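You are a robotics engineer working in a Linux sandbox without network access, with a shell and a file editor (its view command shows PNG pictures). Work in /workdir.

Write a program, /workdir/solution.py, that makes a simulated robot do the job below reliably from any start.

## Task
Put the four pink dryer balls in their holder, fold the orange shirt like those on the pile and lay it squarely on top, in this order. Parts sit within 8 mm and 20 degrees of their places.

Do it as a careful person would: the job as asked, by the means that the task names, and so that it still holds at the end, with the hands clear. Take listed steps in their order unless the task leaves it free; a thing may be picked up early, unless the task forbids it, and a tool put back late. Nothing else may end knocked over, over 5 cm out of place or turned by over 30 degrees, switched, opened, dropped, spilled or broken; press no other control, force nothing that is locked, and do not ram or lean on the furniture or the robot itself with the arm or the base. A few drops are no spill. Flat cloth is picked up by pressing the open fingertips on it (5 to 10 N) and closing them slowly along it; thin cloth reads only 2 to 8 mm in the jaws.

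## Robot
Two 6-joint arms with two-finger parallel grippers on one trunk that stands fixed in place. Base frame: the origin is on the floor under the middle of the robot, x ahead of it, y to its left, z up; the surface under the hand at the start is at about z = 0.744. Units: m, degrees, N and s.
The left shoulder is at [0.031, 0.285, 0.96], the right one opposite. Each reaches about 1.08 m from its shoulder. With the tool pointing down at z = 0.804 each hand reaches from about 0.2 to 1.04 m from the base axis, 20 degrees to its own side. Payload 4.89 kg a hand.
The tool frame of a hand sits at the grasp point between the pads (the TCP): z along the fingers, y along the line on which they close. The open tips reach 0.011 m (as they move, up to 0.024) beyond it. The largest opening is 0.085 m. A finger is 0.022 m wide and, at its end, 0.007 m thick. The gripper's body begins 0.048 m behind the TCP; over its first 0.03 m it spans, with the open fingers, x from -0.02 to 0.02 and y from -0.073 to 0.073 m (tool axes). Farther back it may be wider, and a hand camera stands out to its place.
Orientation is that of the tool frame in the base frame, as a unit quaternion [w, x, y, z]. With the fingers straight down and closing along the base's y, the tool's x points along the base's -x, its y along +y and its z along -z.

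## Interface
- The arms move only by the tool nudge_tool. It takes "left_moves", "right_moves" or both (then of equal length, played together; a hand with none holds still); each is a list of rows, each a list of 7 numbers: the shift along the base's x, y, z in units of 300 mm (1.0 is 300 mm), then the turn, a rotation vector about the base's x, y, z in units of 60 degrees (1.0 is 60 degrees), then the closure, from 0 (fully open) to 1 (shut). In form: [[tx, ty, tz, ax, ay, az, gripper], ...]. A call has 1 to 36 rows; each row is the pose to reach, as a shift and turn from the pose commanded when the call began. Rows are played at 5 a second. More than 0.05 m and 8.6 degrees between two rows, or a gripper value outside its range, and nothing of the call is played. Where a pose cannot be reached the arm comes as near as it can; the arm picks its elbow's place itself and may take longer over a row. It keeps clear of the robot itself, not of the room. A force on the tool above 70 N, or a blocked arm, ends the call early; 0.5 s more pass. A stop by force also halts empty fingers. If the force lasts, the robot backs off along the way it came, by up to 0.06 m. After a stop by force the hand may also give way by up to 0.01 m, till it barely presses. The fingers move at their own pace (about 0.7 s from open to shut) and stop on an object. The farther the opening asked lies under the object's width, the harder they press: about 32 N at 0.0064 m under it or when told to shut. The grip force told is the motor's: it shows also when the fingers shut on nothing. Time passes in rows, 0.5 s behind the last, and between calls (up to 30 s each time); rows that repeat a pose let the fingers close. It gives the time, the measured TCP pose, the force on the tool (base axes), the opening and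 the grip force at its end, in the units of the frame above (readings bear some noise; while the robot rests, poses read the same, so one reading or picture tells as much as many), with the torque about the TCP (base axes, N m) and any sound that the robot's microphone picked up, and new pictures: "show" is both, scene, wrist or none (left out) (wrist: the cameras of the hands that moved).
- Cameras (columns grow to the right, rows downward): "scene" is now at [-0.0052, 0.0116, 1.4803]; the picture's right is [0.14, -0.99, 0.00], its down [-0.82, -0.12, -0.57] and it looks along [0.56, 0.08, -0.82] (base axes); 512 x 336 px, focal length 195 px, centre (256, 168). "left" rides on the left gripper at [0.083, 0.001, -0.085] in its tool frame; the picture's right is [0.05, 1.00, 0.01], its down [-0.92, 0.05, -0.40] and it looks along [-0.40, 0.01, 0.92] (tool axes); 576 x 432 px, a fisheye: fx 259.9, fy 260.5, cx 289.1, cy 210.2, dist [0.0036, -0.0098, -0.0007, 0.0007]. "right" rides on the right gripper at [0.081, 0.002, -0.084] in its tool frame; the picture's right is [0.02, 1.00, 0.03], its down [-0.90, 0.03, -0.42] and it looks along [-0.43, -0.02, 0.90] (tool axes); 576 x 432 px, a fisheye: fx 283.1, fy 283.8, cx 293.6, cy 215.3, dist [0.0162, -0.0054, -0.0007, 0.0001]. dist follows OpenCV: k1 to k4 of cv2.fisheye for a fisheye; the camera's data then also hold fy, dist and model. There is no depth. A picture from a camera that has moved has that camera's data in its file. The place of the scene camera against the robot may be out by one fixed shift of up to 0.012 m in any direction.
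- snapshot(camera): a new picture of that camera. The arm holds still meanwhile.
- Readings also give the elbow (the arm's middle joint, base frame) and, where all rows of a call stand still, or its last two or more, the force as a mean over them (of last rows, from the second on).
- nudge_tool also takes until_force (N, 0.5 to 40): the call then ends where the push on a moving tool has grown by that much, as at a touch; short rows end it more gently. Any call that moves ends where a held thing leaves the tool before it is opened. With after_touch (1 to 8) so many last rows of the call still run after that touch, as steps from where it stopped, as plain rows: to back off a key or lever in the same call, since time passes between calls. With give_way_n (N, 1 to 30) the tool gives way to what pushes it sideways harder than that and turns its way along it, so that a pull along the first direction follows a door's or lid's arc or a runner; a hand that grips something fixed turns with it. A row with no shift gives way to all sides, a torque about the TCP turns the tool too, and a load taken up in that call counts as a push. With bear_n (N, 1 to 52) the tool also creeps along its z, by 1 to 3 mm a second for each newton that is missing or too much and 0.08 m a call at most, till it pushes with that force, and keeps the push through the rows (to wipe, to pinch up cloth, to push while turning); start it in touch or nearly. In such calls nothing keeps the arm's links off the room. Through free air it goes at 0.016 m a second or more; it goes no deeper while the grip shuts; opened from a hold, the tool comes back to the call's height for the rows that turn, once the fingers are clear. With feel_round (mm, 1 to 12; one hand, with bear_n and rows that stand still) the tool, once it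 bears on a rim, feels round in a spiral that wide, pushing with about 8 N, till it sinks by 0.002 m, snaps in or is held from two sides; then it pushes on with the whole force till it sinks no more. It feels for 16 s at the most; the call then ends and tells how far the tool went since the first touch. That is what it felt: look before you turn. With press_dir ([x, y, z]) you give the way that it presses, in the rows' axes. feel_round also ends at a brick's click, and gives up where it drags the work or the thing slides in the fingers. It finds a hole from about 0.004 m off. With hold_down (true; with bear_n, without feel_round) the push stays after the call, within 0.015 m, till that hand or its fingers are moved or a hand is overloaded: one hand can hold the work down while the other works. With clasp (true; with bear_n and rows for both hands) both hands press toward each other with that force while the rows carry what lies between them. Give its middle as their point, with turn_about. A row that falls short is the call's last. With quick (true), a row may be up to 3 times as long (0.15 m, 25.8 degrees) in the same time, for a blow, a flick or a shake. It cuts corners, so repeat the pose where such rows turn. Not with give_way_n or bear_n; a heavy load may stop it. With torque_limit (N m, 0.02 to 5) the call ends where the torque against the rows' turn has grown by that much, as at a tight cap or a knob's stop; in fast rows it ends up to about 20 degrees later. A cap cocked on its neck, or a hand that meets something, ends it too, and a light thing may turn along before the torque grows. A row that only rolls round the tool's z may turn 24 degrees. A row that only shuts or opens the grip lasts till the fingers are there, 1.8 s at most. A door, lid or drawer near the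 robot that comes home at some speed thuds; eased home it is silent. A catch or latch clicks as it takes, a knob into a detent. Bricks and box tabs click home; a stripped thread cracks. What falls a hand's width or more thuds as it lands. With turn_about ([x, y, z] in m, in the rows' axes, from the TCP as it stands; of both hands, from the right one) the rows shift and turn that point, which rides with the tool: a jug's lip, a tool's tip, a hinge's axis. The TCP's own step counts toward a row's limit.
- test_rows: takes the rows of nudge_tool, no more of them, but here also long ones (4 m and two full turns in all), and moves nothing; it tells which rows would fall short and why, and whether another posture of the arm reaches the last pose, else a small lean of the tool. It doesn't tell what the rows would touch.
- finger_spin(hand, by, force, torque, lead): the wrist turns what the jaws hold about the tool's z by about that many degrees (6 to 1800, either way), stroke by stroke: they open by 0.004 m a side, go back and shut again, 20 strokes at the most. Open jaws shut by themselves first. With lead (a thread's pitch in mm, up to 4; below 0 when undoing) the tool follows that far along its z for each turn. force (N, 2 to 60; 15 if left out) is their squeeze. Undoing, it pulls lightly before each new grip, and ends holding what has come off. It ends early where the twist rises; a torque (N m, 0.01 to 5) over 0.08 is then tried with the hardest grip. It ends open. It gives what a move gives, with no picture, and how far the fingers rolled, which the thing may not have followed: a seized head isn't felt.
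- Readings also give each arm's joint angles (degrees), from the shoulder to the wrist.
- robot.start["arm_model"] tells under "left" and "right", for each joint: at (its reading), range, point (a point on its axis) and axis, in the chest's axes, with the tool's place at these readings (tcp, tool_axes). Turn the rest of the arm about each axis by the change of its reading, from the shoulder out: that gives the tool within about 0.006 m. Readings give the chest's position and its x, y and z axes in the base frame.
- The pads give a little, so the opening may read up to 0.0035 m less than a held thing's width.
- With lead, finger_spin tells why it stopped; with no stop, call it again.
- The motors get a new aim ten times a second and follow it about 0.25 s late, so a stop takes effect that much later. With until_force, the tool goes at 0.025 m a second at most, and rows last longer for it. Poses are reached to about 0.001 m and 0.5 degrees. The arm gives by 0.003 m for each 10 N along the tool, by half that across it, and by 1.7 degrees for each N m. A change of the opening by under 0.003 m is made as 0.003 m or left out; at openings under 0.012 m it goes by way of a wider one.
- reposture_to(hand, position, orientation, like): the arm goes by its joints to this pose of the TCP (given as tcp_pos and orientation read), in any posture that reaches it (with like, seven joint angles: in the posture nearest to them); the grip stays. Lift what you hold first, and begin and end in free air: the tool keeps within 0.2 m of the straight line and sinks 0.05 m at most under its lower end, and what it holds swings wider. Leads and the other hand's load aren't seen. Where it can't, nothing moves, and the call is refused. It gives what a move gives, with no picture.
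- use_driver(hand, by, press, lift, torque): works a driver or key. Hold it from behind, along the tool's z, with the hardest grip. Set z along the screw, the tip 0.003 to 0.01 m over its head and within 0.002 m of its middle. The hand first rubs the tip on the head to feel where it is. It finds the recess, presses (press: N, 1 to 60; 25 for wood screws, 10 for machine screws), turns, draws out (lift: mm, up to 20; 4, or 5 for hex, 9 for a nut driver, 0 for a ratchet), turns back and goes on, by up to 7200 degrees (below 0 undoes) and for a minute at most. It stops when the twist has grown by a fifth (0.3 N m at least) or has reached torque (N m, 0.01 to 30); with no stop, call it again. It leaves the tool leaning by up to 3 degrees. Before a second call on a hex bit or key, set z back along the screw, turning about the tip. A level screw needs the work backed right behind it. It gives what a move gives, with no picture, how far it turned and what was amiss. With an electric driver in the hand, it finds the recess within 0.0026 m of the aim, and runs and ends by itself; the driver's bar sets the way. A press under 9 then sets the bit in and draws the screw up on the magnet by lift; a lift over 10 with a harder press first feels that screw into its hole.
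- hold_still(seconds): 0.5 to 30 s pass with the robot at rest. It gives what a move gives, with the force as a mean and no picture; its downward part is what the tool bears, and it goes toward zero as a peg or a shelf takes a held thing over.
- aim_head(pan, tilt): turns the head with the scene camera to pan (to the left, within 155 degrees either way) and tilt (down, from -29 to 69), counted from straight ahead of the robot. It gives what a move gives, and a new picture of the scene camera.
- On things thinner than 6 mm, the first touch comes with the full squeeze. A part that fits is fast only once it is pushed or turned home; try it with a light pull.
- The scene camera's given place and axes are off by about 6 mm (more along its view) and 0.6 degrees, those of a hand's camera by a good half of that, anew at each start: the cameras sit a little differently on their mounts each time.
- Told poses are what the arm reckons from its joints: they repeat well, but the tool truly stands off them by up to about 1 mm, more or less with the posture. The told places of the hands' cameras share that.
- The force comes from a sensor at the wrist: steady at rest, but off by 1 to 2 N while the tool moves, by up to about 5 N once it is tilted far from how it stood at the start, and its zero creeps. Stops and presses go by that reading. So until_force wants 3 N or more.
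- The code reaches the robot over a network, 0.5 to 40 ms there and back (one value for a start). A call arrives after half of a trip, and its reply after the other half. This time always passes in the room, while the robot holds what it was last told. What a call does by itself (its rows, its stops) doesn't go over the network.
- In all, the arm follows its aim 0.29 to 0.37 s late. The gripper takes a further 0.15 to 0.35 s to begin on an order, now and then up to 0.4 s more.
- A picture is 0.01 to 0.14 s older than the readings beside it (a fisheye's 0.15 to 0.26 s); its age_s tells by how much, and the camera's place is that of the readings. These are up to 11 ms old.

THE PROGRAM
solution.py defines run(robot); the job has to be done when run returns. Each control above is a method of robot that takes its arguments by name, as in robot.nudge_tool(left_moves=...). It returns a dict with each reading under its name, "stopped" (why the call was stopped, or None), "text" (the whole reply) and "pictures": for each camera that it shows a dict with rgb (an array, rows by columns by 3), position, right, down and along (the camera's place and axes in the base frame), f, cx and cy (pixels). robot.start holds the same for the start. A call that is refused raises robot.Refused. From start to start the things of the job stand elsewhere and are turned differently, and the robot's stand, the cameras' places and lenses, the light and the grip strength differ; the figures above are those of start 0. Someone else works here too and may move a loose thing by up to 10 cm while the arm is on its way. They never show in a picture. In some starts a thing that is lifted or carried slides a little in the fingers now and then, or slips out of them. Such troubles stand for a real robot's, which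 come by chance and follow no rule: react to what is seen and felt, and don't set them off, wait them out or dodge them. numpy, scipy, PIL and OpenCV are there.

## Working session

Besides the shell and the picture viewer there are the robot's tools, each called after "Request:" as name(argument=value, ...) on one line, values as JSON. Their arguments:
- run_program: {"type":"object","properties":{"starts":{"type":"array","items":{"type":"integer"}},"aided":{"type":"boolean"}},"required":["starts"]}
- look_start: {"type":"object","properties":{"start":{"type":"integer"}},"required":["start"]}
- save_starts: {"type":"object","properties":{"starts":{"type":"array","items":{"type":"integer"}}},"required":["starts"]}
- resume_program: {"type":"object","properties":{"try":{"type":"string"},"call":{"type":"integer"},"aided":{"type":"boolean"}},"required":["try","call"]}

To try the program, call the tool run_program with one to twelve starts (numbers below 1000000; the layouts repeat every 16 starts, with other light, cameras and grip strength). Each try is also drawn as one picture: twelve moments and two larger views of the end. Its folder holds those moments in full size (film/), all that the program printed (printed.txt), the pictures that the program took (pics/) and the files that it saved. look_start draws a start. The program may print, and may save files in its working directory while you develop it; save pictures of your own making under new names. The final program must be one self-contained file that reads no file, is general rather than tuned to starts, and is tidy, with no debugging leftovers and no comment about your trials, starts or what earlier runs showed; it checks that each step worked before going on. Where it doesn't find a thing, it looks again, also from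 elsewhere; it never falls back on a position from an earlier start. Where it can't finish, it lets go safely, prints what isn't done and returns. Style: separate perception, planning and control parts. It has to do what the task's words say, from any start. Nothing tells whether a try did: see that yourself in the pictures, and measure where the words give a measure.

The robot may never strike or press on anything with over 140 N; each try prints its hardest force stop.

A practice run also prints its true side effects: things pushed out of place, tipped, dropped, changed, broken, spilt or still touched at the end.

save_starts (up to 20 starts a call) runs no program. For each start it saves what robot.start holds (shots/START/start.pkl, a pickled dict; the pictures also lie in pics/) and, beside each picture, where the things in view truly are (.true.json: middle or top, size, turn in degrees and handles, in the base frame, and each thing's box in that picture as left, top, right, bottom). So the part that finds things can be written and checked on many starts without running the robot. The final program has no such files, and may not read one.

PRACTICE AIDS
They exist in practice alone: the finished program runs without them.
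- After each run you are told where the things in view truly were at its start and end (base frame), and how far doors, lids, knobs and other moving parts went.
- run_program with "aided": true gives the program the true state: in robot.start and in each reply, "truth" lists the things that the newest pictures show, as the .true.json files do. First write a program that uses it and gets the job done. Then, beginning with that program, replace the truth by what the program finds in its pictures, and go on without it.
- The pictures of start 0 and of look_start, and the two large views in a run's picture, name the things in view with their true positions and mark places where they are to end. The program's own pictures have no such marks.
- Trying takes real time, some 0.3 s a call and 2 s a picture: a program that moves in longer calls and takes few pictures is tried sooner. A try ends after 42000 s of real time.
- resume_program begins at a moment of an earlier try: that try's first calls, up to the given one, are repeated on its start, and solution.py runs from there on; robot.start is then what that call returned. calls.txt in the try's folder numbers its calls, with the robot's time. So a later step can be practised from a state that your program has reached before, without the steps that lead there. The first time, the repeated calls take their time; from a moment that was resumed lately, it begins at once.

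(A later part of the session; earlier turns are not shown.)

Request:
run_program(starts=[64,67,71,79,70,72,76,81,68,74,77,97], aided=true)

```text
start 64: the program ran to its end; ended at 675 s after 273 calls; force stops 0; side effects: none; picture: runs/024_start64/film.png
truly, at the start (base frame, m): ball holder middle [0.684, -0.283, 0.757], turned -80.0 degrees; dryer ball middle [0.582, -0.088, 0.768], turned -127.0 degrees; dryer ball middle [0.403, -0.247, 0.768], turned 171.0 degrees; dryer ball middle [0.496, 0.024, 0.768], turned -160.0 degrees; dryer ball middle [0.658, -0.06, 0.768], turned -97.0 degrees; orange toddler shirt middle [0.428, 0.218, 0.768], its own corners (two of the hem, then the upper outer ends) [[0.349, 0.179, 0.746], [0.334, 0.252, 0.747], [0.42, 0.305, 0.747], [0.494, 0.202, 0.745]], the middle of its top edge [0.468, 0.296, 0.76], 20% lying open; folded toddler shirt middle [0.486, -0.468, 0.804]; folded toddler shirt middle [0.491, -0.464, 0.78]; folded toddler shirt middle [0.482, -0.465, 0.756]
truly, at the end (base frame, m): ball holder middle [0.684, -0.284, 0.757], turned -80.0 degrees; dryer ball middle [0.71, -0.253, 0.772], turned 179.0 degrees; dryer ball middle [0.653, -0.26, 0.772], turned 131.0 degrees; dryer ball middle [0.663, -0.315, 0.772], turned 135.0 degrees; dryer ball middle [0.719, -0.306, 0.772], turned -151.0 degrees; orange toddler shirt middle [0.471, -0.452, 0.827], its own corners (two of the hem, then the upper outer ends) [[0.512, -0.464, 0.823], [0.475, -0.486, 0.816], [0.474, -0.514, 0.822], [0.525, -0.48, 0.824]], the middle of its top edge [0.552, -0.509, 0.825], 21% lying open; folded toddler shirt middle [0.487, -0.468, 0.801]; folded toddler shirt middle [0.491, -0.464, 0.778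]; dryer sheets box middle [0.986, -0.49, 0.789], turned -72.0 degrees; folded toddler shirt middle [0.483, -0.465, 0.756]; linen water bottle middle [0.959, -0.654, 0.829], turned -85.0 degrees

start 67: the program ran to its end; ended at 359 s after 177 calls; force stops 0; side effects: none; picture: runs/024_start67/film.png
truly, at the start (base frame, m): ball holder middle [0.831, -0.195, 0.745], turned 117.0 degrees; dryer ball middle [0.606, 0.072, 0.757], turned 41.0 degrees; dryer ball middle [0.517, 0.143, 0.757], turned -152.0 degrees; dryer ball middle [0.754, -0.04, 0.757], turned 53.0 degrees; dryer ball middle [0.46, -0.062, 0.757], turned -132.0 degrees; orange toddler shirt middle [0.44, 0.441, 0.755], its own corners (two of the hem, then the upper outer ends) [[0.357, 0.41, 0.734], [0.349, 0.485, 0.735], [0.44, 0.528, 0.734], [0.503, 0.418, 0.733]], the middle of its top edge [0.488, 0.514, 0.747], 20% lying open; folded toddler shirt middle [0.558, -0.23, 0.792]; folded toddler shirt middle [0.564, -0.227, 0.767]; folded toddler shirt middle [0.556, -0.226, 0.744]
truly, at the end (base frame, m): ball holder middle [0.83, -0.195, 0.745], turned 117.0 degrees; dryer ball middle [0.845, -0.159, 0.761], turned 7.0 degrees; dryer ball middle [0.788, -0.182, 0.761], turned 154.0 degrees; dryer ball middle [0.866, -0.207, 0.761], turned 23.0 degrees; dryer ball middle [0.812, -0.235, 0.761], turned -140.0 degrees; orange toddler shirt middle [0.555, -0.218, 0.814], its own corners (two of the hem, then the upper outer ends) [[0.59, -0.265, 0.808], [0.516, -0.237, 0.811], [0.531, -0.29, 0.81], [0.611, -0.236, 0.818]], the middle of its top edge [0.603, -0.295, 0.812], 24% lying open; dryer sheets box middle [1.073, -0.28, 0.771], turned -123.0 degrees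; linen water bottle middle [1.044, -0.435, 0.824], turned -127.0 degrees; folded toddler shirt middle [0.558, -0.23, 0.789]; folded toddler shirt middle [0.564, -0.227, 0.766]; folded toddler shirt middle [0.556, -0.226, 0.743]

start 71: the program ran to its end; ended at 355 s after 180 calls; force stops 0; side effects: none; picture: runs/024_start71/film.png
truly, at the start (base frame, m): ball holder middle [0.724, -0.264, 0.756], turned -169.0 degrees; dryer ball middle [0.691, -0.062, 0.767], turned -5.0 degrees; dryer ball middle [0.638, 0.041, 0.767], turned 153.0 degrees; dryer ball middle [0.571, -0.085, 0.767], turned -133.0 degrees; dryer ball middle [0.392, -0.091, 0.767], turned 54.0 degrees; orange toddler shirt middle [0.468, 0.377, 0.766], its own corners (two of the hem, then the upper outer ends) [[0.398, 0.323, 0.745], [0.369, 0.392, 0.746], [0.444, 0.46, 0.745], [0.536, 0.373, 0.744]], the middle of its top edge [0.493, 0.461, 0.758], 20% lying open; folded toddler shirt middle [0.517, -0.346, 0.803]; folded toddler shirt middle [0.523, -0.343, 0.778]; folded toddler shirt middle [0.514, -0.342, 0.755]
truly, at the end (base frame, m): ball holder middle [0.724, -0.264, 0.756], turned -169.0 degrees; dryer ball middle [0.745, -0.231, 0.771], turned -36.0 degrees; dryer ball middle [0.692, -0.242, 0.771], turned 99.0 degrees; dryer ball middle [0.758, -0.286, 0.771], turned 174.0 degrees; dryer ball middle [0.705, -0.296, 0.771], turned -8.0 degrees; orange toddler shirt middle [0.502, -0.332, 0.822], its own corners (two of the hem, then the upper outer ends) [[0.556, -0.35, 0.812], [0.459, -0.367, 0.824], [0.49, -0.372, 0.824], [0.52, -0.35, 0.83]], the middle of its top edge [0.569, -0.404, 0.816], 20% lying open; folded toddler shirt middle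 [0.518, -0.346, 0.798]; folded toddler shirt middle [0.523, -0.343, 0.775]; folded toddler shirt middle [0.514, -0.342, 0.753]; dryer sheets box middle [1.073, -0.391, 0.788], turned -130.0 degrees; linen water bottle middle [1.096, -0.543, 0.839], turned -82.0 degrees

start 79: the program ran to its end; ended at 398 s after 199 calls; force stops 0; side effects: none; picture: runs/024_start79/film.png
truly, at the start (base frame, m): ball holder middle [0.976, -0.068, 0.751], turned -109.0 degrees; dryer ball middle [0.911, 0.183, 0.763], turned -149.0 degrees; dryer ball middle [0.774, 0.227, 0.763], turned -154.0 degrees; dryer ball middle [0.806, 0.098, 0.763], turned -76.0 degrees; dryer ball middle [0.643, 0.293, 0.763], turned 5.0 degrees; orange toddler shirt middle [0.621, 0.543, 0.76], its own corners (two of the hem, then the upper outer ends) [[0.536, 0.52, 0.739], [0.535, 0.595, 0.74], [0.63, 0.629, 0.739], [0.682, 0.514, 0.738]], the middle of its top edge [0.677, 0.611, 0.753], 20% lying open; folded toddler shirt middle [0.643, -0.087, 0.797]; folded toddler shirt middle [0.648, -0.083, 0.772]; folded toddler shirt middle [0.64, -0.084, 0.749]
truly, at the end (base frame, m): ball holder middle [0.977, -0.066, 0.751], turned -110.0 degrees; dryer ball middle [0.994, -0.102, 0.768], turned -163.0 degrees; dryer ball middle [0.933, -0.082, 0.768], turned -168.0 degrees; dryer ball middle [1.015, -0.046, 0.768], turned -82.0 degrees; dryer ball middle [0.954, -0.027, 0.768], turned -24.0 degrees; orange toddler shirt middle [0.636, -0.069, 0.818], its own corners (two of the hem, then the upper outer ends) [[0.699, -0.088, 0.815], [0.597, -0.095, 0.817], [0.633, -0.104, 0.827], [0.664, -0.065, 0.823]], the middle of its top edge [0.703, -0.13, 0.816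], 21% lying open; dryer sheets box middle [1.15, -0.219, 0.782], turned -86.0 degrees; folded toddler shirt middle [0.643, -0.087, 0.794]; folded toddler shirt middle [0.648, -0.083, 0.772]; linen water bottle middle [1.111, -0.377, 0.827], turned -113.0 degrees; folded toddler shirt middle [0.64, -0.084, 0.749]

start 70: the program ran to its end; ended at 385 s after 188 calls; force stops 0; side effects: none; picture: runs/024_start70/film.png
truly, at the start (base frame, m): ball holder middle [0.731, -0.234, 0.751], turned -97.0 degrees; dryer ball middle [0.556, -0.113, 0.762], turned 97.0 degrees; dryer ball middle [0.586, -0.024, 0.762], turned 163.0 degrees; dryer ball middle [0.488, -0.012, 0.762], turned -6.0 degrees; dryer ball middle [0.347, -0.155, 0.762], turned -15.0 degrees; orange toddler shirt middle [0.373, 0.31, 0.762], its own corners (two of the hem, then the upper outer ends) [[0.292, 0.274, 0.741], [0.28, 0.348, 0.742], [0.369, 0.397, 0.741], [0.438, 0.29, 0.74]], the middle of its top edge [0.417, 0.385, 0.755], 20% lying open; folded toddler shirt middle [0.394, -0.337, 0.799]; folded toddler shirt middle [0.393, -0.331, 0.774]; folded toddler shirt middle [0.39, -0.339, 0.751]
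truly, at the end (base frame, m): ball holder middle [0.731, -0.234, 0.751], turned -97.0 degrees; dryer ball middle [0.762, -0.208, 0.766], turned 115.0 degrees; dryer ball middle [0.753, -0.264, 0.766], turned 169.0 degrees; dryer ball middle [0.708, -0.201, 0.766], turned -1.0 degrees; dryer ball middle [0.697, -0.255, 0.766], turned -43.0 degrees; orange toddler shirt middle [0.386, -0.337, 0.821], its own corners (two of the hem, then the upper outer ends) [[0.44, -0.294, 0.817], [0.409, -0.386, 0.823], [0.411, -0.347, 0.834], [0.412, -0.322, 0.832]], the middle of its top edge [0.471, -0.313, 0.816], 20% lying open; dryer sheets box middle [0.907, -0.478, 0.78], turned -105.0 degrees; folded toddler shirt middle [0.394, -0.337, 0.797]; folded toddler shirt middle [0.393, -0.331, 0.774]; folded toddler shirt middle [0.39, -0.339, 0.751]

start 72: the program ran to its end; ended at 374 s after 177 calls; force stops 0; side effects: none; picture: runs/024_start72/film.png
truly, at the start (base frame, m): ball holder middle [0.824, -0.499, 0.75], turned -24.0 degrees; dryer ball middle [0.657, -0.349, 0.763], turned 97.0 degrees; dryer ball middle [0.607, -0.296, 0.763], turned -33.0 degrees; dryer ball middle [0.463, -0.311, 0.763], turned -7.0 degrees; dryer ball middle [0.851, -0.298, 0.763], turned -106.0 degrees; orange toddler shirt middle [0.549, 0.108, 0.759], its own corners (two of the hem, then the upper outer ends) [[0.461, 0.115, 0.738], [0.485, 0.185, 0.739], [0.586, 0.187, 0.738], [0.597, 0.061, 0.737]], the middle of its top edge [0.624, 0.155, 0.752], 20% lying open; folded toddler shirt middle [0.495, -0.55, 0.796]; folded toddler shirt middle [0.493, -0.544, 0.771]; folded toddler shirt middle [0.49, -0.552, 0.748]
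truly, at the end (base frame, m): ball holder middle [0.824, -0.499, 0.75], turned -24.0 degrees; dryer ball middle [0.841, -0.545, 0.767], turned 127.0 degrees; dryer ball middle [0.812, -0.459, 0.767], turned -13.0 degrees; dryer ball middle [0.781, -0.517, 0.767], turned 13.0 degrees; dryer ball middle [0.864, -0.486, 0.767], turned -96.0 degrees; orange toddler shirt middle [0.486, -0.553, 0.817], its own corners (two of the hem, then the upper outer ends) [[0.513, -0.49, 0.815], [0.556, -0.543, 0.812], [0.56, -0.59, 0.824], [0.488, -0.526, 0.819]], the middle of its top edge [0.566, -0.524, 0.821], 24% lying open; dryer sheets box middle [0.987, -0.709, 0.781], turned -108.0 degrees; linen water bottle middle [0.935, -0.874, 0.821], turned -127.0 degrees; folded toddler shirt middle [0.495, -0.55, 0.792]; folded toddler shirt middle [0.493, -0.544, 0.77]; folded toddler shirt middle [0.49, -0.552, 0.747]

start 76: the program ran to its end; ended at 427 s after 199 calls; force stops 0; side effects: none; picture: runs/024_start76/film.png
truly, at the start (base frame, m): ball holder middle [0.984, -0.162, 0.749], turned 96.0 degrees; dryer ball middle [0.754, 0.08, 0.76], turned 12.0 degrees; dryer ball middle [0.699, 0.207, 0.76], turned 135.0 degrees; dryer ball middle [0.923, 0.145, 0.76], turned -153.0 degrees; dryer ball middle [0.835, -0.022, 0.76], turned -110.0 degrees; orange toddler shirt middle [0.621, 0.353, 0.759], its own corners (two of the hem, then the upper outer ends) [[0.534, 0.336, 0.738], [0.539, 0.411, 0.739], [0.636, 0.439, 0.738], [0.68, 0.32, 0.737]], the middle of its top edge [0.681, 0.417, 0.751], 20% lying open; folded toddler shirt middle [0.806, -0.315, 0.796]; folded toddler shirt middle [0.8, -0.314, 0.771]; folded toddler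 shirt middle [0.806, -0.32, 0.747]
truly, at the end (base frame, m): ball holder middle [0.984, -0.162, 0.749], turned 96.0 degrees; dryer ball middle [0.952, -0.132, 0.764], turned 34.0 degrees; dryer ball middle [0.96, -0.196, 0.764], turned 140.0 degrees; dryer ball middle [1.017, -0.193, 0.765], turned -156.0 degrees; dryer ball middle [1.007, -0.126, 0.765], turned -82.0 degrees; orange toddler shirt middle [0.79, -0.33, 0.816], its own corners (two of the hem, then the upper outer ends) [[0.781, -0.254, 0.817], [0.812, -0.38, 0.814], [0.816, -0.305, 0.808], [0.77, -0.28, 0.825]], the middle of its top edge [0.817, -0.24, 0.815], 20% lying open; folded toddler shirt middle [0.806, -0.313, 0.791]; folded toddler shirt middle [0.8, -0.313, 0.769]; folded toddler shirt middle [0.806, -0.32, 0.747]; dryer sheets box middle [1.276, -0.244, 0.781], turned -102.0 degrees; linen water bottle middle [1.309, -0.417, 0.819], turned -10.0 degrees

start 81: the program ran to its end; ended at 429 s after 205 calls; force stops 0; side effects: none; picture: runs/024_start81/film.png
truly, at the start (base frame, m): ball holder middle [0.713, -0.719, 0.749], turned 107.0 degrees; dryer ball middle [0.573, -0.56, 0.761], turned -115.0 degrees; dryer ball middle [0.373, -0.556, 0.761], turned 138.0 degrees; dryer ball middle [0.481, -0.599, 0.761], turned -22.0 degrees; dryer ball middle [0.409, -0.36, 0.761], turned -51.0 degrees; orange toddler shirt middle [0.709, -0.17, 0.76], its own corners (two of the hem, then the upper outer ends) [[0.644, -0.11, 0.738], [0.707, -0.07, 0.739], [0.787, -0.132, 0.739], [0.717, -0.237, 0.738]], the middle of its top edge [0.796, -0.181, 0.752], 20% lying open; folded toddler shirt middle [0.274, -0.743, 0.796]; folded toddler shirt middle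 [0.28, -0.741, 0.772]; folded toddler shirt middle [0.271, -0.739, 0.748]
truly, at the end (base frame, m): ball holder middle [0.713, -0.719, 0.749], turned 107.0 degrees; dryer ball middle [0.752, -0.734, 0.765], turned -116.0 degrees; dryer ball middle [0.697, -0.757, 0.765], turned -175.0 degrees; dryer ball middle [0.735, -0.686, 0.765], turned -12.0 degrees; dryer ball middle [0.68, -0.702, 0.765], turned -67.0 degrees; orange toddler shirt middle [0.28, -0.734, 0.815], its own corners (two of the hem, then the upper outer ends) [[0.252, -0.71, 0.825], [0.245, -0.777, 0.811], [0.305, -0.772, 0.818], [0.279, -0.754, 0.819]], the middle of its top edge [0.323, -0.82, 0.804], 18% lying open; dryer sheets box middle [0.601, -1.116, 0.777], turned -94.0 degrees

start 68: the program ran to its end; ended at 381 s after 181 calls; force stops 0; side effects: none; picture: runs/024_start68/film.png
truly, at the start (base frame, m): ball holder middle [0.969, -0.306, 0.761], turned -117.0 degrees; dryer ball middle [0.683, -0.09, 0.773], turned -77.0 degrees; dryer ball middle [0.778, -0.166, 0.773], turned -97.0 degrees; dryer ball middle [0.918, -0.033, 0.773], turned 178.0 degrees; dryer ball middle [0.773, -0.071, 0.773], turned -17.0 degrees; orange toddler shirt middle [0.711, 0.249, 0.771], its own corners (two of the hem, then the upper outer ends) [[0.622, 0.24, 0.75], [0.634, 0.314, 0.751], [0.733, 0.333, 0.751], [0.766, 0.21, 0.749]], the middle of its top edge [0.776, 0.307, 0.764], 20% lying open; folded toddler shirt middle [0.669, -0.382, 0.808]; folded toddler shirt middle [0.674, -0.379, 0.783]; folded toddler shirt middle [0.666, -0.378, 0.76]
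truly, at the end (base frame, m): ball holder middle [0.968, -0.306, 0.761], turned -117.0 degrees; dryer ball middle [0.924, -0.318, 0.778], turned -79.0 degrees; dryer ball middle [1.012, -0.292, 0.777], turned -116.0 degrees; dryer ball middle [0.985, -0.348, 0.778], turned 175.0 degrees; dryer ball middle [0.952, -0.266, 0.778], turned -17.0 degrees; orange toddler shirt middle [0.648, -0.375, 0.829], its own corners (two of the hem, then the upper outer ends) [[0.696, -0.355, 0.83], [0.614, -0.389, 0.829], [0.629, -0.448, 0.829], [0.683, -0.406, 0.833]], the middle of its top edge [0.7, -0.443, 0.827], 24% lying open; dryer sheets box middle [1.19, -0.48, 0.791], turned -101.0 degrees; folded toddler shirt middle [0.669, -0.383, 0.804]; linen water bottle middle [1.157, -0.606, 0.832], turned -36.0 degrees; folded toddler shirt middle [0.674, -0.379, 0.781]; folded toddler shirt middle [0.666, -0.379, 0.759]

start 74: the program ran to its end; ended at 98 s after 85 calls; force stops 0; side effects: none; picture: runs/024_start74/film.png
truly, at the start (base frame, m): ball holder middle [0.953, -0.386, 0.75], turned 41.0 degrees; dryer ball middle [0.736, 0.025, 0.762], turned -5.0 degrees; dryer ball middle [0.825, -0.167, 0.762], turned -126.0 degrees; dryer ball middle [0.727, -0.095, 0.762], turned -161.0 degrees; dryer ball middle [0.452, -0.058, 0.762], turned 140.0 degrees; orange toddler shirt middle [0.651, 0.229, 0.76], its own corners (two of the hem, then the upper outer ends) [[0.572, 0.188, 0.739], [0.556, 0.261, 0.74], [0.641, 0.315, 0.739], [0.717, 0.214, 0.738]], the middle of its top edge [0.69, 0.308, 0.752], 20% lying open; folded toddler shirt middle [0.582, -0.39, 0.797]; folded toddler shirt middle [0.579, -0.384, 0.772]; folded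 toddler shirt middle [0.578, -0.392, 0.749]
truly, at the end (base frame, m): ball holder middle [0.953, -0.385, 0.75], turned 41.0 degrees; dryer ball middle [0.952, -0.43, 0.766], turned -36.0 degrees; dryer ball middle [0.999, -0.387, 0.766], turned -137.0 degrees; dryer ball middle [0.955, -0.347, 0.766], turned -180.0 degrees; dryer ball middle [0.911, -0.376, 0.766], turned 107.0 degrees; orange toddler shirt middle [0.651, 0.229, 0.76], its own corners (two of the hem, then the upper outer ends) [[0.572, 0.188, 0.739], [0.556, 0.261, 0.74], [0.641, 0.315, 0.739], [0.717, 0.214, 0.738]], the middle of its top edge [0.69, 0.308, 0.752], 20% lying open; folded toddler shirt middle [0.582, -0.39, 0.797]; folded toddler shirt middle [0.579, -0.384, 0.772]; folded toddler shirt middle [0.578, -0.392, 0.749]

start 77: the program ran to its end; ended at 346 s after 177 calls; force stops 0; side effects: none; picture: runs/024_start77/film.png
truly, at the start (base frame, m): ball holder middle [0.891, -0.342, 0.751], turned 47.0 degrees; dryer ball middle [0.728, -0.075, 0.763], turned -41.0 degrees; dryer ball middle [0.537, -0.139, 0.763], turned 103.0 degrees; dryer ball middle [0.688, -0.281, 0.763], turned 92.0 degrees; dryer ball middle [0.586, -0.248, 0.763], turned 153.0 degrees; orange toddler shirt middle [0.663, 0.139, 0.761], its own corners (two of the hem, then the upper outer ends) [[0.579, 0.111, 0.74], [0.574, 0.185, 0.741], [0.666, 0.226, 0.74], [0.725, 0.114, 0.739]], the middle of its top edge [0.713, 0.211, 0.754], 20% lying open; folded toddler shirt middle [0.515, -0.5, 0.798]; folded toddler shirt middle [0.511, -0.494, 0.773]; folded toddler shirt middle [0.511, -0.503, 0.75]
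truly, at the end (base frame, m): ball holder middle [0.891, -0.342, 0.751], turned 47.0 degrees; dryer ball middle [0.888, -0.298, 0.767], turned -65.0 degrees; dryer ball middle [0.852, -0.343, 0.767], turned 83.0 degrees; dryer ball middle [0.933, -0.34, 0.767], turned 90.0 degrees; dryer ball middle [0.89, -0.382, 0.767], turned 151.0 degrees; orange toddler shirt middle [0.503, -0.512, 0.819], its own corners (two of the hem, then the upper outer ends) [[0.494, -0.452, 0.82], [0.526, -0.556, 0.819], [0.539, -0.494, 0.817], [0.529, -0.492, 0.833]], the middle of its top edge [0.567, -0.46, 0.819], 21% lying open; dryer sheets box middle [0.956, -0.704, 0.78], turned -102.0 degrees

start 97: the program crashed; ended at 953 s after 351 calls; force stops 0; side effects: tot shirt is still touched; picture: runs/024_start97/film.png
truly, at the start (base frame, m): ball holder middle [0.713, -0.719, 0.749], turned 107.0 degrees; dryer ball middle [0.573, -0.56, 0.761], turned -115.0 degrees; dryer ball middle [0.373, -0.556, 0.761], turned 138.0 degrees; dryer ball middle [0.481, -0.599, 0.761], turned -22.0 degrees; dryer ball middle [0.409, -0.36, 0.761], turned -51.0 degrees; orange toddler shirt middle [0.709, -0.17, 0.76], its own corners (two of the hem, then the upper outer ends) [[0.644, -0.11, 0.738], [0.707, -0.07, 0.739], [0.787, -0.132, 0.739], [0.717, -0.237, 0.738]], the middle of its top edge [0.796, -0.181, 0.752], 20% lying open; folded toddler shirt middle [0.274, -0.743, 0.796]; folded toddler shirt middle [0.28, -0.741, 0.772]; folded toddler shirt middle [0.271, -0.739, 0.748]
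truly, at the end (base frame, m): ball holder middle [0.713, -0.719, 0.749], turned 107.0 degrees; dryer ball middle [0.752, -0.737, 0.765], turned -120.0 degrees; dryer ball middle [0.693, -0.76, 0.765], turned -176.0 degrees; dryer ball middle [0.734, -0.687, 0.765], turned -14.0 degrees; dryer ball middle [0.679, -0.704, 0.765], turned -69.0 degrees; orange toddler shirt middle [0.758, -0.26, 0.926], its own corners (two of the hem, then the upper outer ends) [[0.622, -0.596, 1.06], [0.878, 0.001, 1.046], [0.805, -0.101, 0.896], [0.698, -0.402, 0.861]], the middle of its top edge [0.769, -0.25, 0.825], 21% lying open
development deadline
```

```bash
cd /workdir/dev; for s in 64 67 71 79 70 72 76 81 68 74 77 97; do echo "== $s"; tail -5 ../runs/024_start$s/printed.txt; done; cat ev.sh; cat fin.py | head -60
```

```text
== 64
== 67
== 71
== 79
== 70
== 72
== 76
== 81
== 68
== 74
== 77
== 97
development deadline
#!/bin/bash
# ev.sh batch : compact list of events
cd /workdir/runs; for d in $1_start*; do echo "== ${d#*start} $(grep -E '^\[' $d/log.txt | tail -1 | grep -oE ' t=[0-9]+|real=[0-9]+' | tr '\n' ' ')"; grep -E "Beginning|FLAW|Not done|Trace|Error|out of reach|STOP" $d/log.txt | grep -v "as much as was asked\|row 1 (row 1\|touch_down\|STOP force\|STOP until" | sed 's/ *TEXT//; s/, approached as far as the arm can//; s/Beginning again with the shirt/AGAIN/; s/ *FLAW / /' | awk '{k=$0; sub(/^ (fold|stack)_flaw/,"",k); if(k!=p) print; p=k}' | cut -c1-150; done
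"fin.py batch : true corners of the shirt and of the pile's top shirt in the pile's axes, mm"
import sys,os,glob; from util import *; from lib import *
for r in sorted(glob.glob(f'/workdir/runs/{sys.argv[1]}_*')):
    r=os.path.basename(r); sc=scene(r); fs=[f for f in views(r) if 'packet' in pv(f)['who']]
    if not fs: continue
    d=pv(fs[-1]); t=shirt(d); F=Frame(sc.pile.centre,sc.pile.yaw)
    if distance(t['centre'][:2],F.origin)>.1: continue
    p=max([t for t in truth(int(r.split('start')[1])%16) if 'folded' in t['name']],key=lambda t:t['centre'][2])
    o=lambda C:sorted((F.to_local(np.array(C))*1000).round().astype(int).tolist(),key=yaw_of)
    print(r[9:],o(t['corners']),'neck',o([t['neck']])[0],'pile',o(p['corners']))
```

```bash
cd /workdir/dev; cat src/00_head.py src/30_control.py src/40_job.py src/50_run.py
```

```text
"""Put four dryer balls in their holder, then unfold, fold and stack a toddler shirt.

The file has five parts: geometry, perception, planning, control and the job itself.
Lengths are in metres, angles in degrees, places in the robot's base frame.
"""
import re
from collections import namedtuple
from itertools import islice, permutations, product

import cv2
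import numpy as np
from scipy.interpolate import interp1d
from scipy.ndimage import map_coordinates
from scipy.optimize import least_squares
from scipy.spatial.distance import cdist
from scipy.spatial.transform import Rotation

HANDS = ("left", "right")
SIDE = {"left": 1.0, "right": -1.0}
OTHER = {"left": "right", "right": "left"}
NOMINAL_TABLE_Z = 0.744
FULL_GAP = 0.085
FINGER_WIDTH = 0.022
FINGER_THICKNESS = 0.007
UP = np.array([0.0, 0.0, 1.0])


class Stuck(Exception):
    """A step of the job cannot be completed."""


class Setback(Stuck):
    """A step with the shirt went wrong in a way that a new attempt can mend."""


# ======================================================================================
# Geometry
# ======================================================================================

Pose = namedtuple("Pose", "pos rot gap", defaults=(None, None, None))
Box = namedtuple("Box", "centre size yaw")


def unit(vector):
    vector = np.asarray(vector, float)
    return vector / (np.linalg.norm(vector) + 1e-12)


def distance(a, b):
    return float(np.linalg.norm(np.asarray(a, float) - b))


def heading(yaw):
    return np.array([np.cos(np.radians(yaw)), np.sin(np.radians(yaw))])


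def yaw_of(vector):
    return float(np.degrees(np.arctan2(vector[1], vector[0])))


def wrap(angle, period=360.0):
    return (angle + period / 2) % period - period / 2


def left_of(vector):
    return np.array([-vector[1], vector[0]])


def mirrored(half):
    """A symmetric outline from the corners of its one half."""
    half = np.array(half, float)
    return np.vstack([half, half[::-1] * [-1, 1]])


def along(corners, step):
    """Evenly spread places on the line through some corners."""
    corners = np.asarray(corners, float)
    return np.vstack([np.linspace(a, b, int(distance(a, b) / step) + 1, endpoint=False)
                      for a, b in zip(corners, corners[1:])] + [corners[-1:]])


def at(point, z):
    return np.array([point[0], point[1], z], float)


def turn(axis, angle):
    return cv2.Rodrigues(unit(axis) * np.radians(angle))[0]


def turn_between(start, end):
    """Rotation vector, in degrees and base axes, that takes one orientation to another."""
    return Rotation.from_matrix(end @ start.T).as_rotvec(degrees=True)


def halfway(a, b):
    angles = turn_between(a.rot, b.rot)
    return Pose((a.pos + b.pos) / 2, turn(angles, np.linalg.norm(angles) / 2) @ a.rot)


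def tool_axes(yaw, lean=0.0, roll=0.0):
    """Fingers down and closing across `yaw`, the camera on the side away from `yaw`.

    `lean` swings the fingertips toward `yaw`, `roll` swings them to the left of it.
    """
    return (turn(UP, yaw) @ turn([1, 0, 0], roll) @ turn([0, 1, 0], -lean)
            @ np.diag([-1.0, 1.0, -1.0]))


class Frame(namedtuple("Frame", "origin yaw scale", defaults=(1.0,))):
    """Level axes: u runs to the left of `yaw`, v along it."""

    @property
    def axes(self):
        return np.array([left_of(heading(self.yaw)), heading(self.yaw)])

    def to_base(self, points):
        return self.origin + self.scale * np.asarray(points, float) @ self.axes

    def to_local(self, places):
        return (np.asarray(places, float)[..., :2] - self.origin) @ self.axes.T / self.scale


def box_distance(box, places):
    """Distance of places from a box's footprint, negative inside."""
    beyond = np.abs(Frame(box.centre, box.yaw).to_local(places))[..., ::-1] - box.size / 2
    return np.linalg.norm(np.maximum(beyond, 0), axis=-1) + np.minimum(beyond.max(-1), 0)


def edge_middle(box, end):
    """The middle of the edge that a box's yaw points to (end 1) or away from (end -1)."""
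    return box.centre + end * box.size[0] / 2 * heading(box.yaw)


def advanced(box, by):
    return box._replace(centre=box.centre + by * heading(box.yaw))


def tip_reach(gap):
    """How far the fingertips stand beyond the TCP; they swing forward as they close."""
    return float(np.sqrt(0.057 ** 2 - (gap / 2 - 0.005) ** 2)) - 0.0325


# ======================================================================================
# Control
# ======================================================================================

ROW_TIME = 0.2
ROW_SHIFT, ROW_TURN = 0.049, 8.4
BRISK, STEADY, SLOW = 0.42, 0.23, 0.1

# A leg takes hands to poses: at a top speed, in at least so many rows, eased or evenly.
Leg = namedtuple("Leg", "poses speed rows eased", defaults=(STEADY, 1, False))


def pause(rows=1):
    return Leg({}, rows=rows)


def rows_apart(a, b):
    """How many of the longest plain rows lie between two poses."""
    return max(distance(a.pos, b.pos) / ROW_SHIFT, np.linalg.norm(turn_between(a.rot, b.rot)) / ROW_TURN)


class Rig:
    """Both arms: moves given as poses in the base frame, readings and pictures."""

    def __init__(self, robot):
        self.robot = robot
        self.reading = robot.start
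        self.aim = {hand: self.measured(hand) for hand in HANDS}
        self.track = [dict(self.aim)]

    @property
    def time(self):
        return self.reading["t"]

    def measured(self, hand):
        w, x, y, z = self.reading[hand + "_orientation"]
        return Pose(np.array(self.reading[hand + "_tcp_pos"], float),
                    Rotation.from_quat([x, y, z, w]).as_matrix(), min(self.gap(hand), FULL_GAP))

    def gap(self, hand):
        return float(self.reading[hand + "_finger_gap"])

    def tips(self, hand):
        return self.aim[hand].pos + tip_reach(self.aim[hand].gap) * self.aim[hand].rot[:, 2]

    def look(self, camera):
        return View(self.robot.snapshot(camera=camera)["pictures"][camera])

    def face(self, point):
        """Turn the head to a point and return what it sees."""
        offset = point - [0.0, 0.0, 1.49]
        tilt = np.clip(-yaw_of((np.hypot(offset[0], offset[1]), offset[2])), -28, 68)
        self.reading = self.robot.aim_head(pan=yaw_of(offset), tilt=float(tilt))
        return View(self.reading["pictures"]["scene"])

    def move(self, *legs, **options):
        """Play legs in turn, passing over a few rows that fall short. Returns whether they ran through."""
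        rows, skips = self._rows(legs), 0
        self.track = [dict(self.aim)] + rows
        while rows:
            missed = self._play(rows[:36], options)
            if self.reading["stopped"] or (missed and skips == 4):
                return False
            if missed:
                rest, skips = missed + rows[36:], skips + 1
                rows = self._rows([Leg(row, BRISK) for row in rest[min(skips, len(rest) - 1):]])
            else:
                rows = rows[36:]
        return True

    def _rows(self, legs):
        hands = [hand for hand in HANDS if any(hand in leg.poses for leg in legs)] or ["left"]
        rows = [{hand: self.aim[hand] for hand in hands}]
        for leg in legs:
            paths = {hand: self._path(hand, rows[-1][hand], leg.poses.get(hand, Pose())) for hand in hands}
            length = max(length for _, length in paths.values()) * (np.pi / 2 if leg.eased else 1)
            count = max(leg.rows, int(np.ceil(length / (leg.speed * ROW_TIME))))
            shares = np.arange(1, count + 1) / count
            if leg.eased:
                shares = (1 - np.cos(np.pi * shares)) / 2
            rows += [{hand: paths[hand][0](share) for hand in hands} for share in shares]
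        return rows[1:]

    @staticmethod
    def _path(hand, start, goal):
        """A straight path as a function of its share, and its length with turns counted in."""
        goal = Pose(*(old if new is None else new for old, new in zip(start, goal)))
        axis = np.cross(start.rot[:, 2], goal.rot[:, 2])
        swing = yaw_of((start.rot[:, 2] @ goal.rot[:, 2], np.linalg.norm(axis)))
        twist = yaw_of((turn(axis, swing) @ start.rot).T @ goal.rot[:, 0])

        def pose(share):
            return Pose(start.pos + share * (goal.pos - start.pos),
                        turn(axis, swing * share) @ start.rot @ turn(UP, twist * share),
                        start.gap + share * (goal.gap - start.gap))

        if abs(twist) > 20:
            rolls = [posture(hand, *pose(share)[:2]).roll for share in np.linspace(0, 1, 9)]
            if np.abs(np.diff(rolls)).max() > 200:
                twist -= 360 * np.sign(twist)
        return pose, max(distance(start.pos, goal.pos), np.hypot(swing, twist) * ROW_SHIFT / ROW_TURN)

    def _play(self, rows, options):
        """One call. Returns the rows that a shortfall left unplayed."""
        options = dict(options)
        for hand in rows[0]:
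            start, track = self.aim[hand], [row[hand] for row in rows]
            options[hand + "_moves"] = [
                [*((pose.pos - start.pos) / 0.3).tolist(),
                 *(turn_between(start.rot, pose.rot) / 60).tolist(),
                 float(np.clip(1 - pose.gap / FULL_GAP, 0, 1))] for pose in track]
            if any(rows_apart(a, b) > 1 for a, b in zip([start] + track, track)):
                options["quick"] = True
        self.reading = self.robot.nudge_tool(**options)
        short = re.search(r"out of reach[^\n]*?rows? (\d+)", self.reading["text"])
        for hand, goal in rows[-1].items():
            here = self.measured(hand)
            gap = rows[min(int(short[1]), len(rows)) - 1][hand].gap if short else goal.gap
            lost = self.reading["stopped"] or short or rows_apart(here, goal) > 0.4
            self.aim[hand] = Pose(here.pos, here.rot, gap) if lost else goal
        arrived = all(rows_apart(self.aim[hand], goal) < 0.4 and self.aim[hand].gap == goal.gap
                      for hand, goal in rows[-1].items())
        return rows[int(short[1]) - 1:] if short and not arrived else []

    def back_off(self):
        """Retrace the last few rows of a move that was held up."""
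        apart = [max(rows_apart(self.aim[hand], pose) for hand, pose in row.items()) for row in self.track]
        behind = self.track[:max(np.argmin(apart), 1)][::-1][:3]
        self.move(*[Leg({hand: pose._replace(gap=None) for hand, pose in row.items()}, SLOW) for row in behind])

    def travel(self, poses, clear_z, *then):
        """Take hands to poses, no lower than `clear_z` on the way, and in turn if they would meet."""
        orders = [[poses], *([{hand: poses[hand]} for hand in order] for order in permutations(poses))]
        ways = [(0.003 * len(order), [leg for goal in order for leg in self._way(goal, clear_z)]) for order in orders]
        return self.move(*cheapest(ways, self._worst_clash)[1], *then)

    def _way(self, poses, clear_z):
        rise, cross = {}, {}
        for hand, pose in poses.items():
            here = self.aim[hand].pos
            if distance(here[:2], pose.pos[:2]) > 0.03:
                if here[2] < clear_z - 0.005:
                    rise[hand] = Pose(at(here, clear_z))
                if pose.pos[2] < clear_z - 0.005:
                    cross[hand] = pose._replace(pos=at(pose.pos, clear_z))
        return [Leg(rise, BRISK)] * bool(rise) + [Leg({**poses, **cross}, BRISK)] + [Leg(poses)] * bool(cross)

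    def _worst_clash(self, legs):
        return max(clash(*(arm_spheres(*item) for item in {**self.aim, **row}.items())) for row in self._rows(legs))

    def touch_down(self, hand, depth):
        """Lower a hand till it touches. Returns the fingertips' height, or None."""
        if self.move(Leg({hand: Pose(self.aim[hand].pos - depth * UP)}, 0.02), until_force=3.5):
            return None
        return self.measured(hand).pos[2] - tip_reach(self.gap(hand))


# ======================================================================================
# The job
# ======================================================================================

PATIENCE = 1200  # seconds after which no new attempt at the shirt is begun


class Scene:
    """What is known of the table and the things on it, and the looks that keep it fresh."""

    LOOKOUTS = ((0.55, 0.33), (0.68, 0.22), (0.4, 0.55), (0.38, 0.25))

    def __init__(self, rig):
        self.rig = rig
        self.z = NOMINAL_TABLE_Z
        self.table = self.holder = self.pile = self.heap = None
        self.balls = []
        self.bearing = 0.0

    @property
    def clear_z(self):
        return self.z + 0.15

    def overview(self, lookout):
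        x, y = self.LOOKOUTS[lookout % len(self.LOOKOUTS)]
        swing = turn(UP, np.clip(self.bearing, -25, 25))
        poses = {hand: Pose(swing @ [x, y * SIDE[hand], self.z + 0.38], swing @ tool_axes(0), FULL_GAP)
                 for hand in HANDS}
        self.rig.travel(poses, self.clear_z, pause(2))
        return [self.rig.look(camera) for camera in ("scene",) + HANDS]

    def survey(self):
        """Find everything, measuring the table's height by touch."""
        views = []
        for lookout in range(len(self.LOOKOUTS)):
            views += self.overview(lookout)
            if self._identify(views):
                break
            views.append(self.rig.face(at(0.7 * heading(self.bearing), self.z)))
        else:
            raise Stuck("the table, the holder, the pile or the shirt was not found")
        self._feel_height()
        self._identify(views)

    def _identify(self, views):
        grid = Grid((0.65, 0.0), 1.0, 0.004)

        def nearest_sighting(finder, place_of):
            seen = [(view, finder(view, grid, self.z)) for view in views]
            seen = [(distance(view.pos[:2], place_of(found)) / (view.pos[2] - self.z), found)
                    for view, found in seen if found is not None]
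            return min(seen, key=lambda sighting: sighting[0])[1] if seen else None

        holder = nearest_sighting(find_holder, lambda box: box.centre)
        pile = nearest_sighting(find_pile, lambda box: box.centre)
        heap = nearest_sighting(find_heap, lambda place: place)
        places = [box.centre for box in (holder, pile) if box] + ([] if heap is None else [heap])
        if places:
            self.bearing = yaw_of(np.mean(places, axis=0))
        if len(places) < 3:
            return False
        table = find_table(views, self.z, np.array(places))
        if table is None:
            return False
        self.holder, self.pile, self.heap, self.table = holder, pile, heap, table
        self.list_balls(views)
        return True

    def list_balls(self, views):
        """Merge the balls of several views, trusting the steepest sighting of each."""
        grid = Grid((0.65, 0.0), 1.0, 0.004)
        seen = [(distance(view.pos[:2], ball) / (view.pos[2] - self.z), ball)
                for view in views for ball in find_balls(view, grid, self.z)]
        self.balls = []
        for slant, ball in sorted(seen, key=lambda sighting: sighting[0]):
            if (slant < 1.6 and self.table.margin(ball) > -0.02
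                    and all(distance(ball, known) > 0.042 for known in self.balls)):
                self.balls.append(ball)

    def room(self, places, but=None):
        """Free distance round places, up to the holder, the pile and the balls."""
        free = np.minimum(box_distance(self.holder, places), box_distance(self.pile, places) - 0.01)
        for ball in self.balls:
            if but is None or distance(ball, but) > 0.03:
                free = np.minimum(free, np.linalg.norm(places[..., :2] - ball, axis=-1) - BALL_RADIUS)
        return free

    def ground(self, places, radii):
        """The height of the highest known thing within a radius of each place."""
        return self.z + np.maximum(PILE_HEIGHT * (box_distance(self.pile, places) < radii + 0.01),
                                   2.4 * BALL_RADIUS * (box_distance(self.holder, places) < radii))

    def free_spot(self, hands, near):
        """An empty place on the table that the hands reach with their fingers down."""
        places = Grid(near, 0.6, 0.03).places().reshape(-1, 2)
        free = np.minimum(self.room(places), self.table.margin(places))
        free = np.minimum(free, np.linalg.norm(places - self.heap, axis=1) - 0.13)
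        merit = np.minimum(free, 0.12) - 0.1 * np.linalg.norm(places - near, axis=1)
        for place in places[np.argsort(-merit)]:
            if all(reaches(hand, at(place, self.z + rise), tool_axes(outward_yaw(hand, place)), 0.03)
                   for hand in hands for rise in (0.0, 0.16)):
                return place
        raise Stuck("no free place on the table is within reach")

    def _feel_height(self):
        spot = self.free_spot(["right"], (self.heap + self.pile.centre) / 2)
        above = Pose(at(spot, self.z + 0.045), tool_axes(outward_yaw("right", spot)), 0.0)
        self.rig.travel({"right": above}, self.clear_z, pause())
        height = self.rig.touch_down("right", 0.055)
        if height is None:
            raise Stuck("the table's top was not felt")
        self.z = self.table.z = height
        self.rig.move(Leg({"right": Pose(at(spot, self.clear_z))}))


class BallStowing:
    """Takes the loose balls to the holder's cells, one by one."""

    GRASP_HEIGHT = 0.036
    SEATED = 0.014

    def __init__(self, rig, scene):
        self.rig, self.scene = rig, scene

    def run(self):
        scene = self.scene
        for attempt in range(16):
            loose = [ball for ball in scene.balls if not self._seated(ball)]
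            if loose and self._stow(min(loose, key=lambda ball: distance(ball, scene.holder.centre))):
                continue
            if not loose and not self._empty_cells(self._holder_hand()):
                return
            views = scene.overview(attempt)
            grid = Grid(scene.holder.centre, 0.3, 0.003)
            sightings = (find_holder(view, grid, scene.z) for view in reversed(views))
            scene.holder = next((box for box in sightings if box), scene.holder)
            scene.list_balls(views)
            self._empty_cells(self._holder_hand())
        raise Stuck("not all four balls are in the holder")

    def _seated(self, ball):
        return min(distance(ball, cell) for cell in holder_cells(self.scene.holder)) < self.SEATED

    def _holder_hand(self):
        return min(HANDS, key=lambda hand: distance(ARM_BASE[hand][:2], self.scene.holder.centre))

    def _go(self, hand, pose):
        """Bring a hand to rest at a pose while the other one waits on its own side."""
        idle = OTHER[hand]
        aside = Pose(np.array([0.45, 0.5 * SIDE[idle], self.scene.z + 0.36]), tool_axes(0))
        self.rig.travel({hand: pose, idle: aside}, self.scene.clear_z, pause(2))

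    def _holds_ball(self, hand):
        return self.rig.aim[hand].gap < 0.03 < self.rig.gap(hand)

    def _refresh_balls(self, hand, view, centre, radius):
        """Replace what is known of the balls round a place by what a close view shows."""
        scene = self.scene
        seen = find_balls(view, Grid(centre, radius + 0.04, 0.0015), scene.z)
        if self._holds_ball(hand):
            toward_held = unit(self.rig.aim[hand].pos - view.pos)
            seen = [ball for ball in seen
                    if unit(at(ball, scene.z + BALL_RADIUS) - view.pos) @ toward_held < 0.955]
        seen = [ball for ball in seen if distance(ball, centre) < radius]
        scene.balls = seen + [ball for ball in scene.balls if distance(ball, centre) >= radius
                              and all(distance(ball, new) > 0.04 for new in seen)]
        return seen

    def _empty_cells(self, hand):
        """Look at the holder from above and return its empty cells."""
        scene = self.scene
        for height in (0.26, 0.26, 0.38, 0.26, 0.45, 0.26):
            self._go(hand, viewpoint(hand, at(scene.holder.centre, scene.z), height))
            view = self.rig.look(hand)
            holder = find_holder(view, Grid(scene.holder.centre, 0.25, 0.001), scene.z)
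            if holder is None:
                continue
            shift = distance(holder.centre, scene.holder.centre)
            scene.holder = holder
            if shift < 0.025 and height < 0.3:
                balls = self._refresh_balls(hand, view, holder.centre, 0.085)
                return [cell for cell in holder_cells(holder)
                        if all(distance(cell, ball) > self.SEATED for ball in balls)]
        raise Stuck("the ball holder is no longer to be seen")

    def _stow(self, ball):
        """Take one ball to the holder, or nearer to the hand that reaches the holder."""
        hand = self._holder_hand()
        if self._grasp_pose(hand, ball) is not None:
            return self._pick(hand, ball) and self._put_in_holder(hand)
        hand = OTHER[hand]
        if not self._pick(hand, ball):
            return False
        self.put_down()
        return True

    def put_down(self):
        """Set a ball that is in hand on a free place that both hands reach."""
        scene = self.scene
        for hand in filter(self._holds_ball, HANDS):
            spot = scene.free_spot(HANDS, self.rig.aim[hand].pos[:2])
            self._go(hand, Pose(at(spot, scene.z + self.GRASP_HEIGHT + 0.012), tool_axes(outward_yaw(hand, spot))))
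            self.rig.touch_down(hand, 0.025)
            self._let_go(hand)
            scene.balls.append(spot)

    def _grasp_pose(self, hand, ball):
        scene = self.scene
        lifted = 0.012 if box_distance(scene.holder, ball) < 0 else 0.0
        middle = at(ball, scene.z + BALL_RADIUS + lifted)
        rot = plan_ball_grasp(hand, middle, lambda spots: scene.room(spots, but=ball))
        if rot is None:
            return None
        return Pose(middle - (self.GRASP_HEIGHT - BALL_RADIUS) * rot[:, 2], rot, 0.078)

    def _pick(self, hand, ball):
        rig, scene = self.rig, self.scene
        back = 0.13
        for _ in range(7):
            grasp = self._grasp_pose(hand, ball)
            if grasp is None:
                return False
            self._go(hand, grasp._replace(pos=grasp.pos - back * grasp.rot[:, 2]))
            seen = self._refresh_balls(hand, rig.look(hand), ball, 0.13 if back > 0.1 else 0.035)
            seen = [found for found in seen if not self._seated(found)]
            if not seen:
                if back > 0.1:
                    return False
                back = 0.16
                continue
            found = min(seen, key=lambda place: distance(place, ball))
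            shift, ball = found - ball, found
            if back < 0.1 and np.linalg.norm(shift) < 0.01:
                break
            back = 0.055 if np.linalg.norm(shift) < 0.03 else 0.13
        else:
            return False
        goal = grasp.pos + at(shift, 0)
        arrived = rig.move(Leg({hand: Pose(goal - 0.04 * grasp.rot[:, 2])}, SLOW), Leg({hand: Pose(goal)}, SLOW))
        if arrived:
            rig.move(Leg({hand: Pose(gap=0.056)}), Leg({hand: Pose(gap=0.02)}))
        rig.move(Leg({hand: Pose(goal + 0.02 * UP)}, SLOW), Leg({hand: Pose(goal + 0.02 * UP - 0.11 * grasp.rot[:, 2])}))
        scene.balls = [known for known in scene.balls if distance(known, ball) > 0.02]
        return self._holds_ball(hand)

    def _put_in_holder(self, hand):
        rig, scene = self.rig, self.scene
        for _ in range(4):
            cells = self._empty_cells(hand)
            if not self._holds_ball(hand):
                return False
            if not cells:
                raise Stuck("the holder has no empty cell for the ball in hand")
            cell = max(cells, key=lambda place: distance(place, ARM_BASE[hand][:2]))
            rot = plan_ball_release(hand, at(cell, scene.z + 0.04), scene.holder)
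            if rot is None:
                raise Stuck("the holder is out of reach")
            beyond = tip_reach(rig.gap(hand)) - (self.GRASP_HEIGHT - BALL_RADIUS)
            tips_below = beyond * abs(rot[2, 2]) + FINGER_WIDTH / 2 * abs(rot[2, 0])
            rim = scene.z + HOLDER_HEIGHT * scene.holder.size.mean() / 0.123
            goal = at(cell, rim + tips_below + 0.002) - (self.GRASP_HEIGHT - BALL_RADIUS) * rot[:, 2]
            self._go(hand, Pose(goal + 0.05 * UP, rot))
            if not self._holds_ball(hand):
                return False
            if holder_in_place(rig.look(hand), scene.holder, scene.z):
                break
        else:
            raise Stuck("the holder does not stay in place")
        rig.move(Leg({hand: Pose(goal + 0.018 * UP)}, SLOW))
        rig.move(Leg({hand: Pose(goal)}, 0.025), until_force=5)
        self._let_go(hand)
        self._empty_cells(hand)
        return True

    def _let_go(self, hand):
        here = self.rig.aim[hand]
        self.rig.move(Leg({hand: Pose(gap=min(self.rig.gap(hand) + 0.01, FULL_GAP))}), pause(2),
                      Leg({hand: Pose(here.pos + 0.02 * UP - 0.03 * here.rot[:, 2])}, SLOW),
                      Leg({hand: Pose(here.pos + 0.05 * UP - 0.07 * here.rot[:, 2])}))


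def fold_and_stack(rig, scene):
    """Fold the shirt and lay it on the pile, beginning again till it lies there neatly."""
    unfolding, folding, stacking = (step(rig, scene) for step in (Unfolding, Folding, Stacking))
    stacking.look_at_pile()
    while True:
        try:
            shape, packet = folding.run(*unfolding.run())
            flaw = fold_flaw(shape, packet, scene.pile)
            if flaw is None or rig.time > PATIENCE:
                flaw = stack_flaw(*stacking.run(shape, packet), scene.pile)
        except Setback as setback:
            flaw = str(setback)
        if flaw is None:
            return
        if rig.time > PATIENCE:
            raise Stuck(flaw)
        print(f"Beginning again with the shirt: {flaw}.")
        unfolding.put_down()


def run(robot):
    rig = Rig(robot)
    scene = Scene(rig)
    undone = ["the balls are not all in their holder", "the shirt is not folded on the pile"]
    try:
        scene.survey()
        BallStowing(rig, scene).run()
        del undone[0]
        fold_and_stack(rig, scene)
        undone = ["a ball has left the holder"]
        BallStowing(rig, scene).run()
        print("Done: the balls are in their holder and the folded shirt lies on the pile.")
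    except (Stuck, robot.Refused) as reason:
        BallStowing(rig, scene).put_down()
        ClothHandling(rig, scene).put_down()
        print(f"Not done: {' and '.join(undone)} ({reason}).")
```

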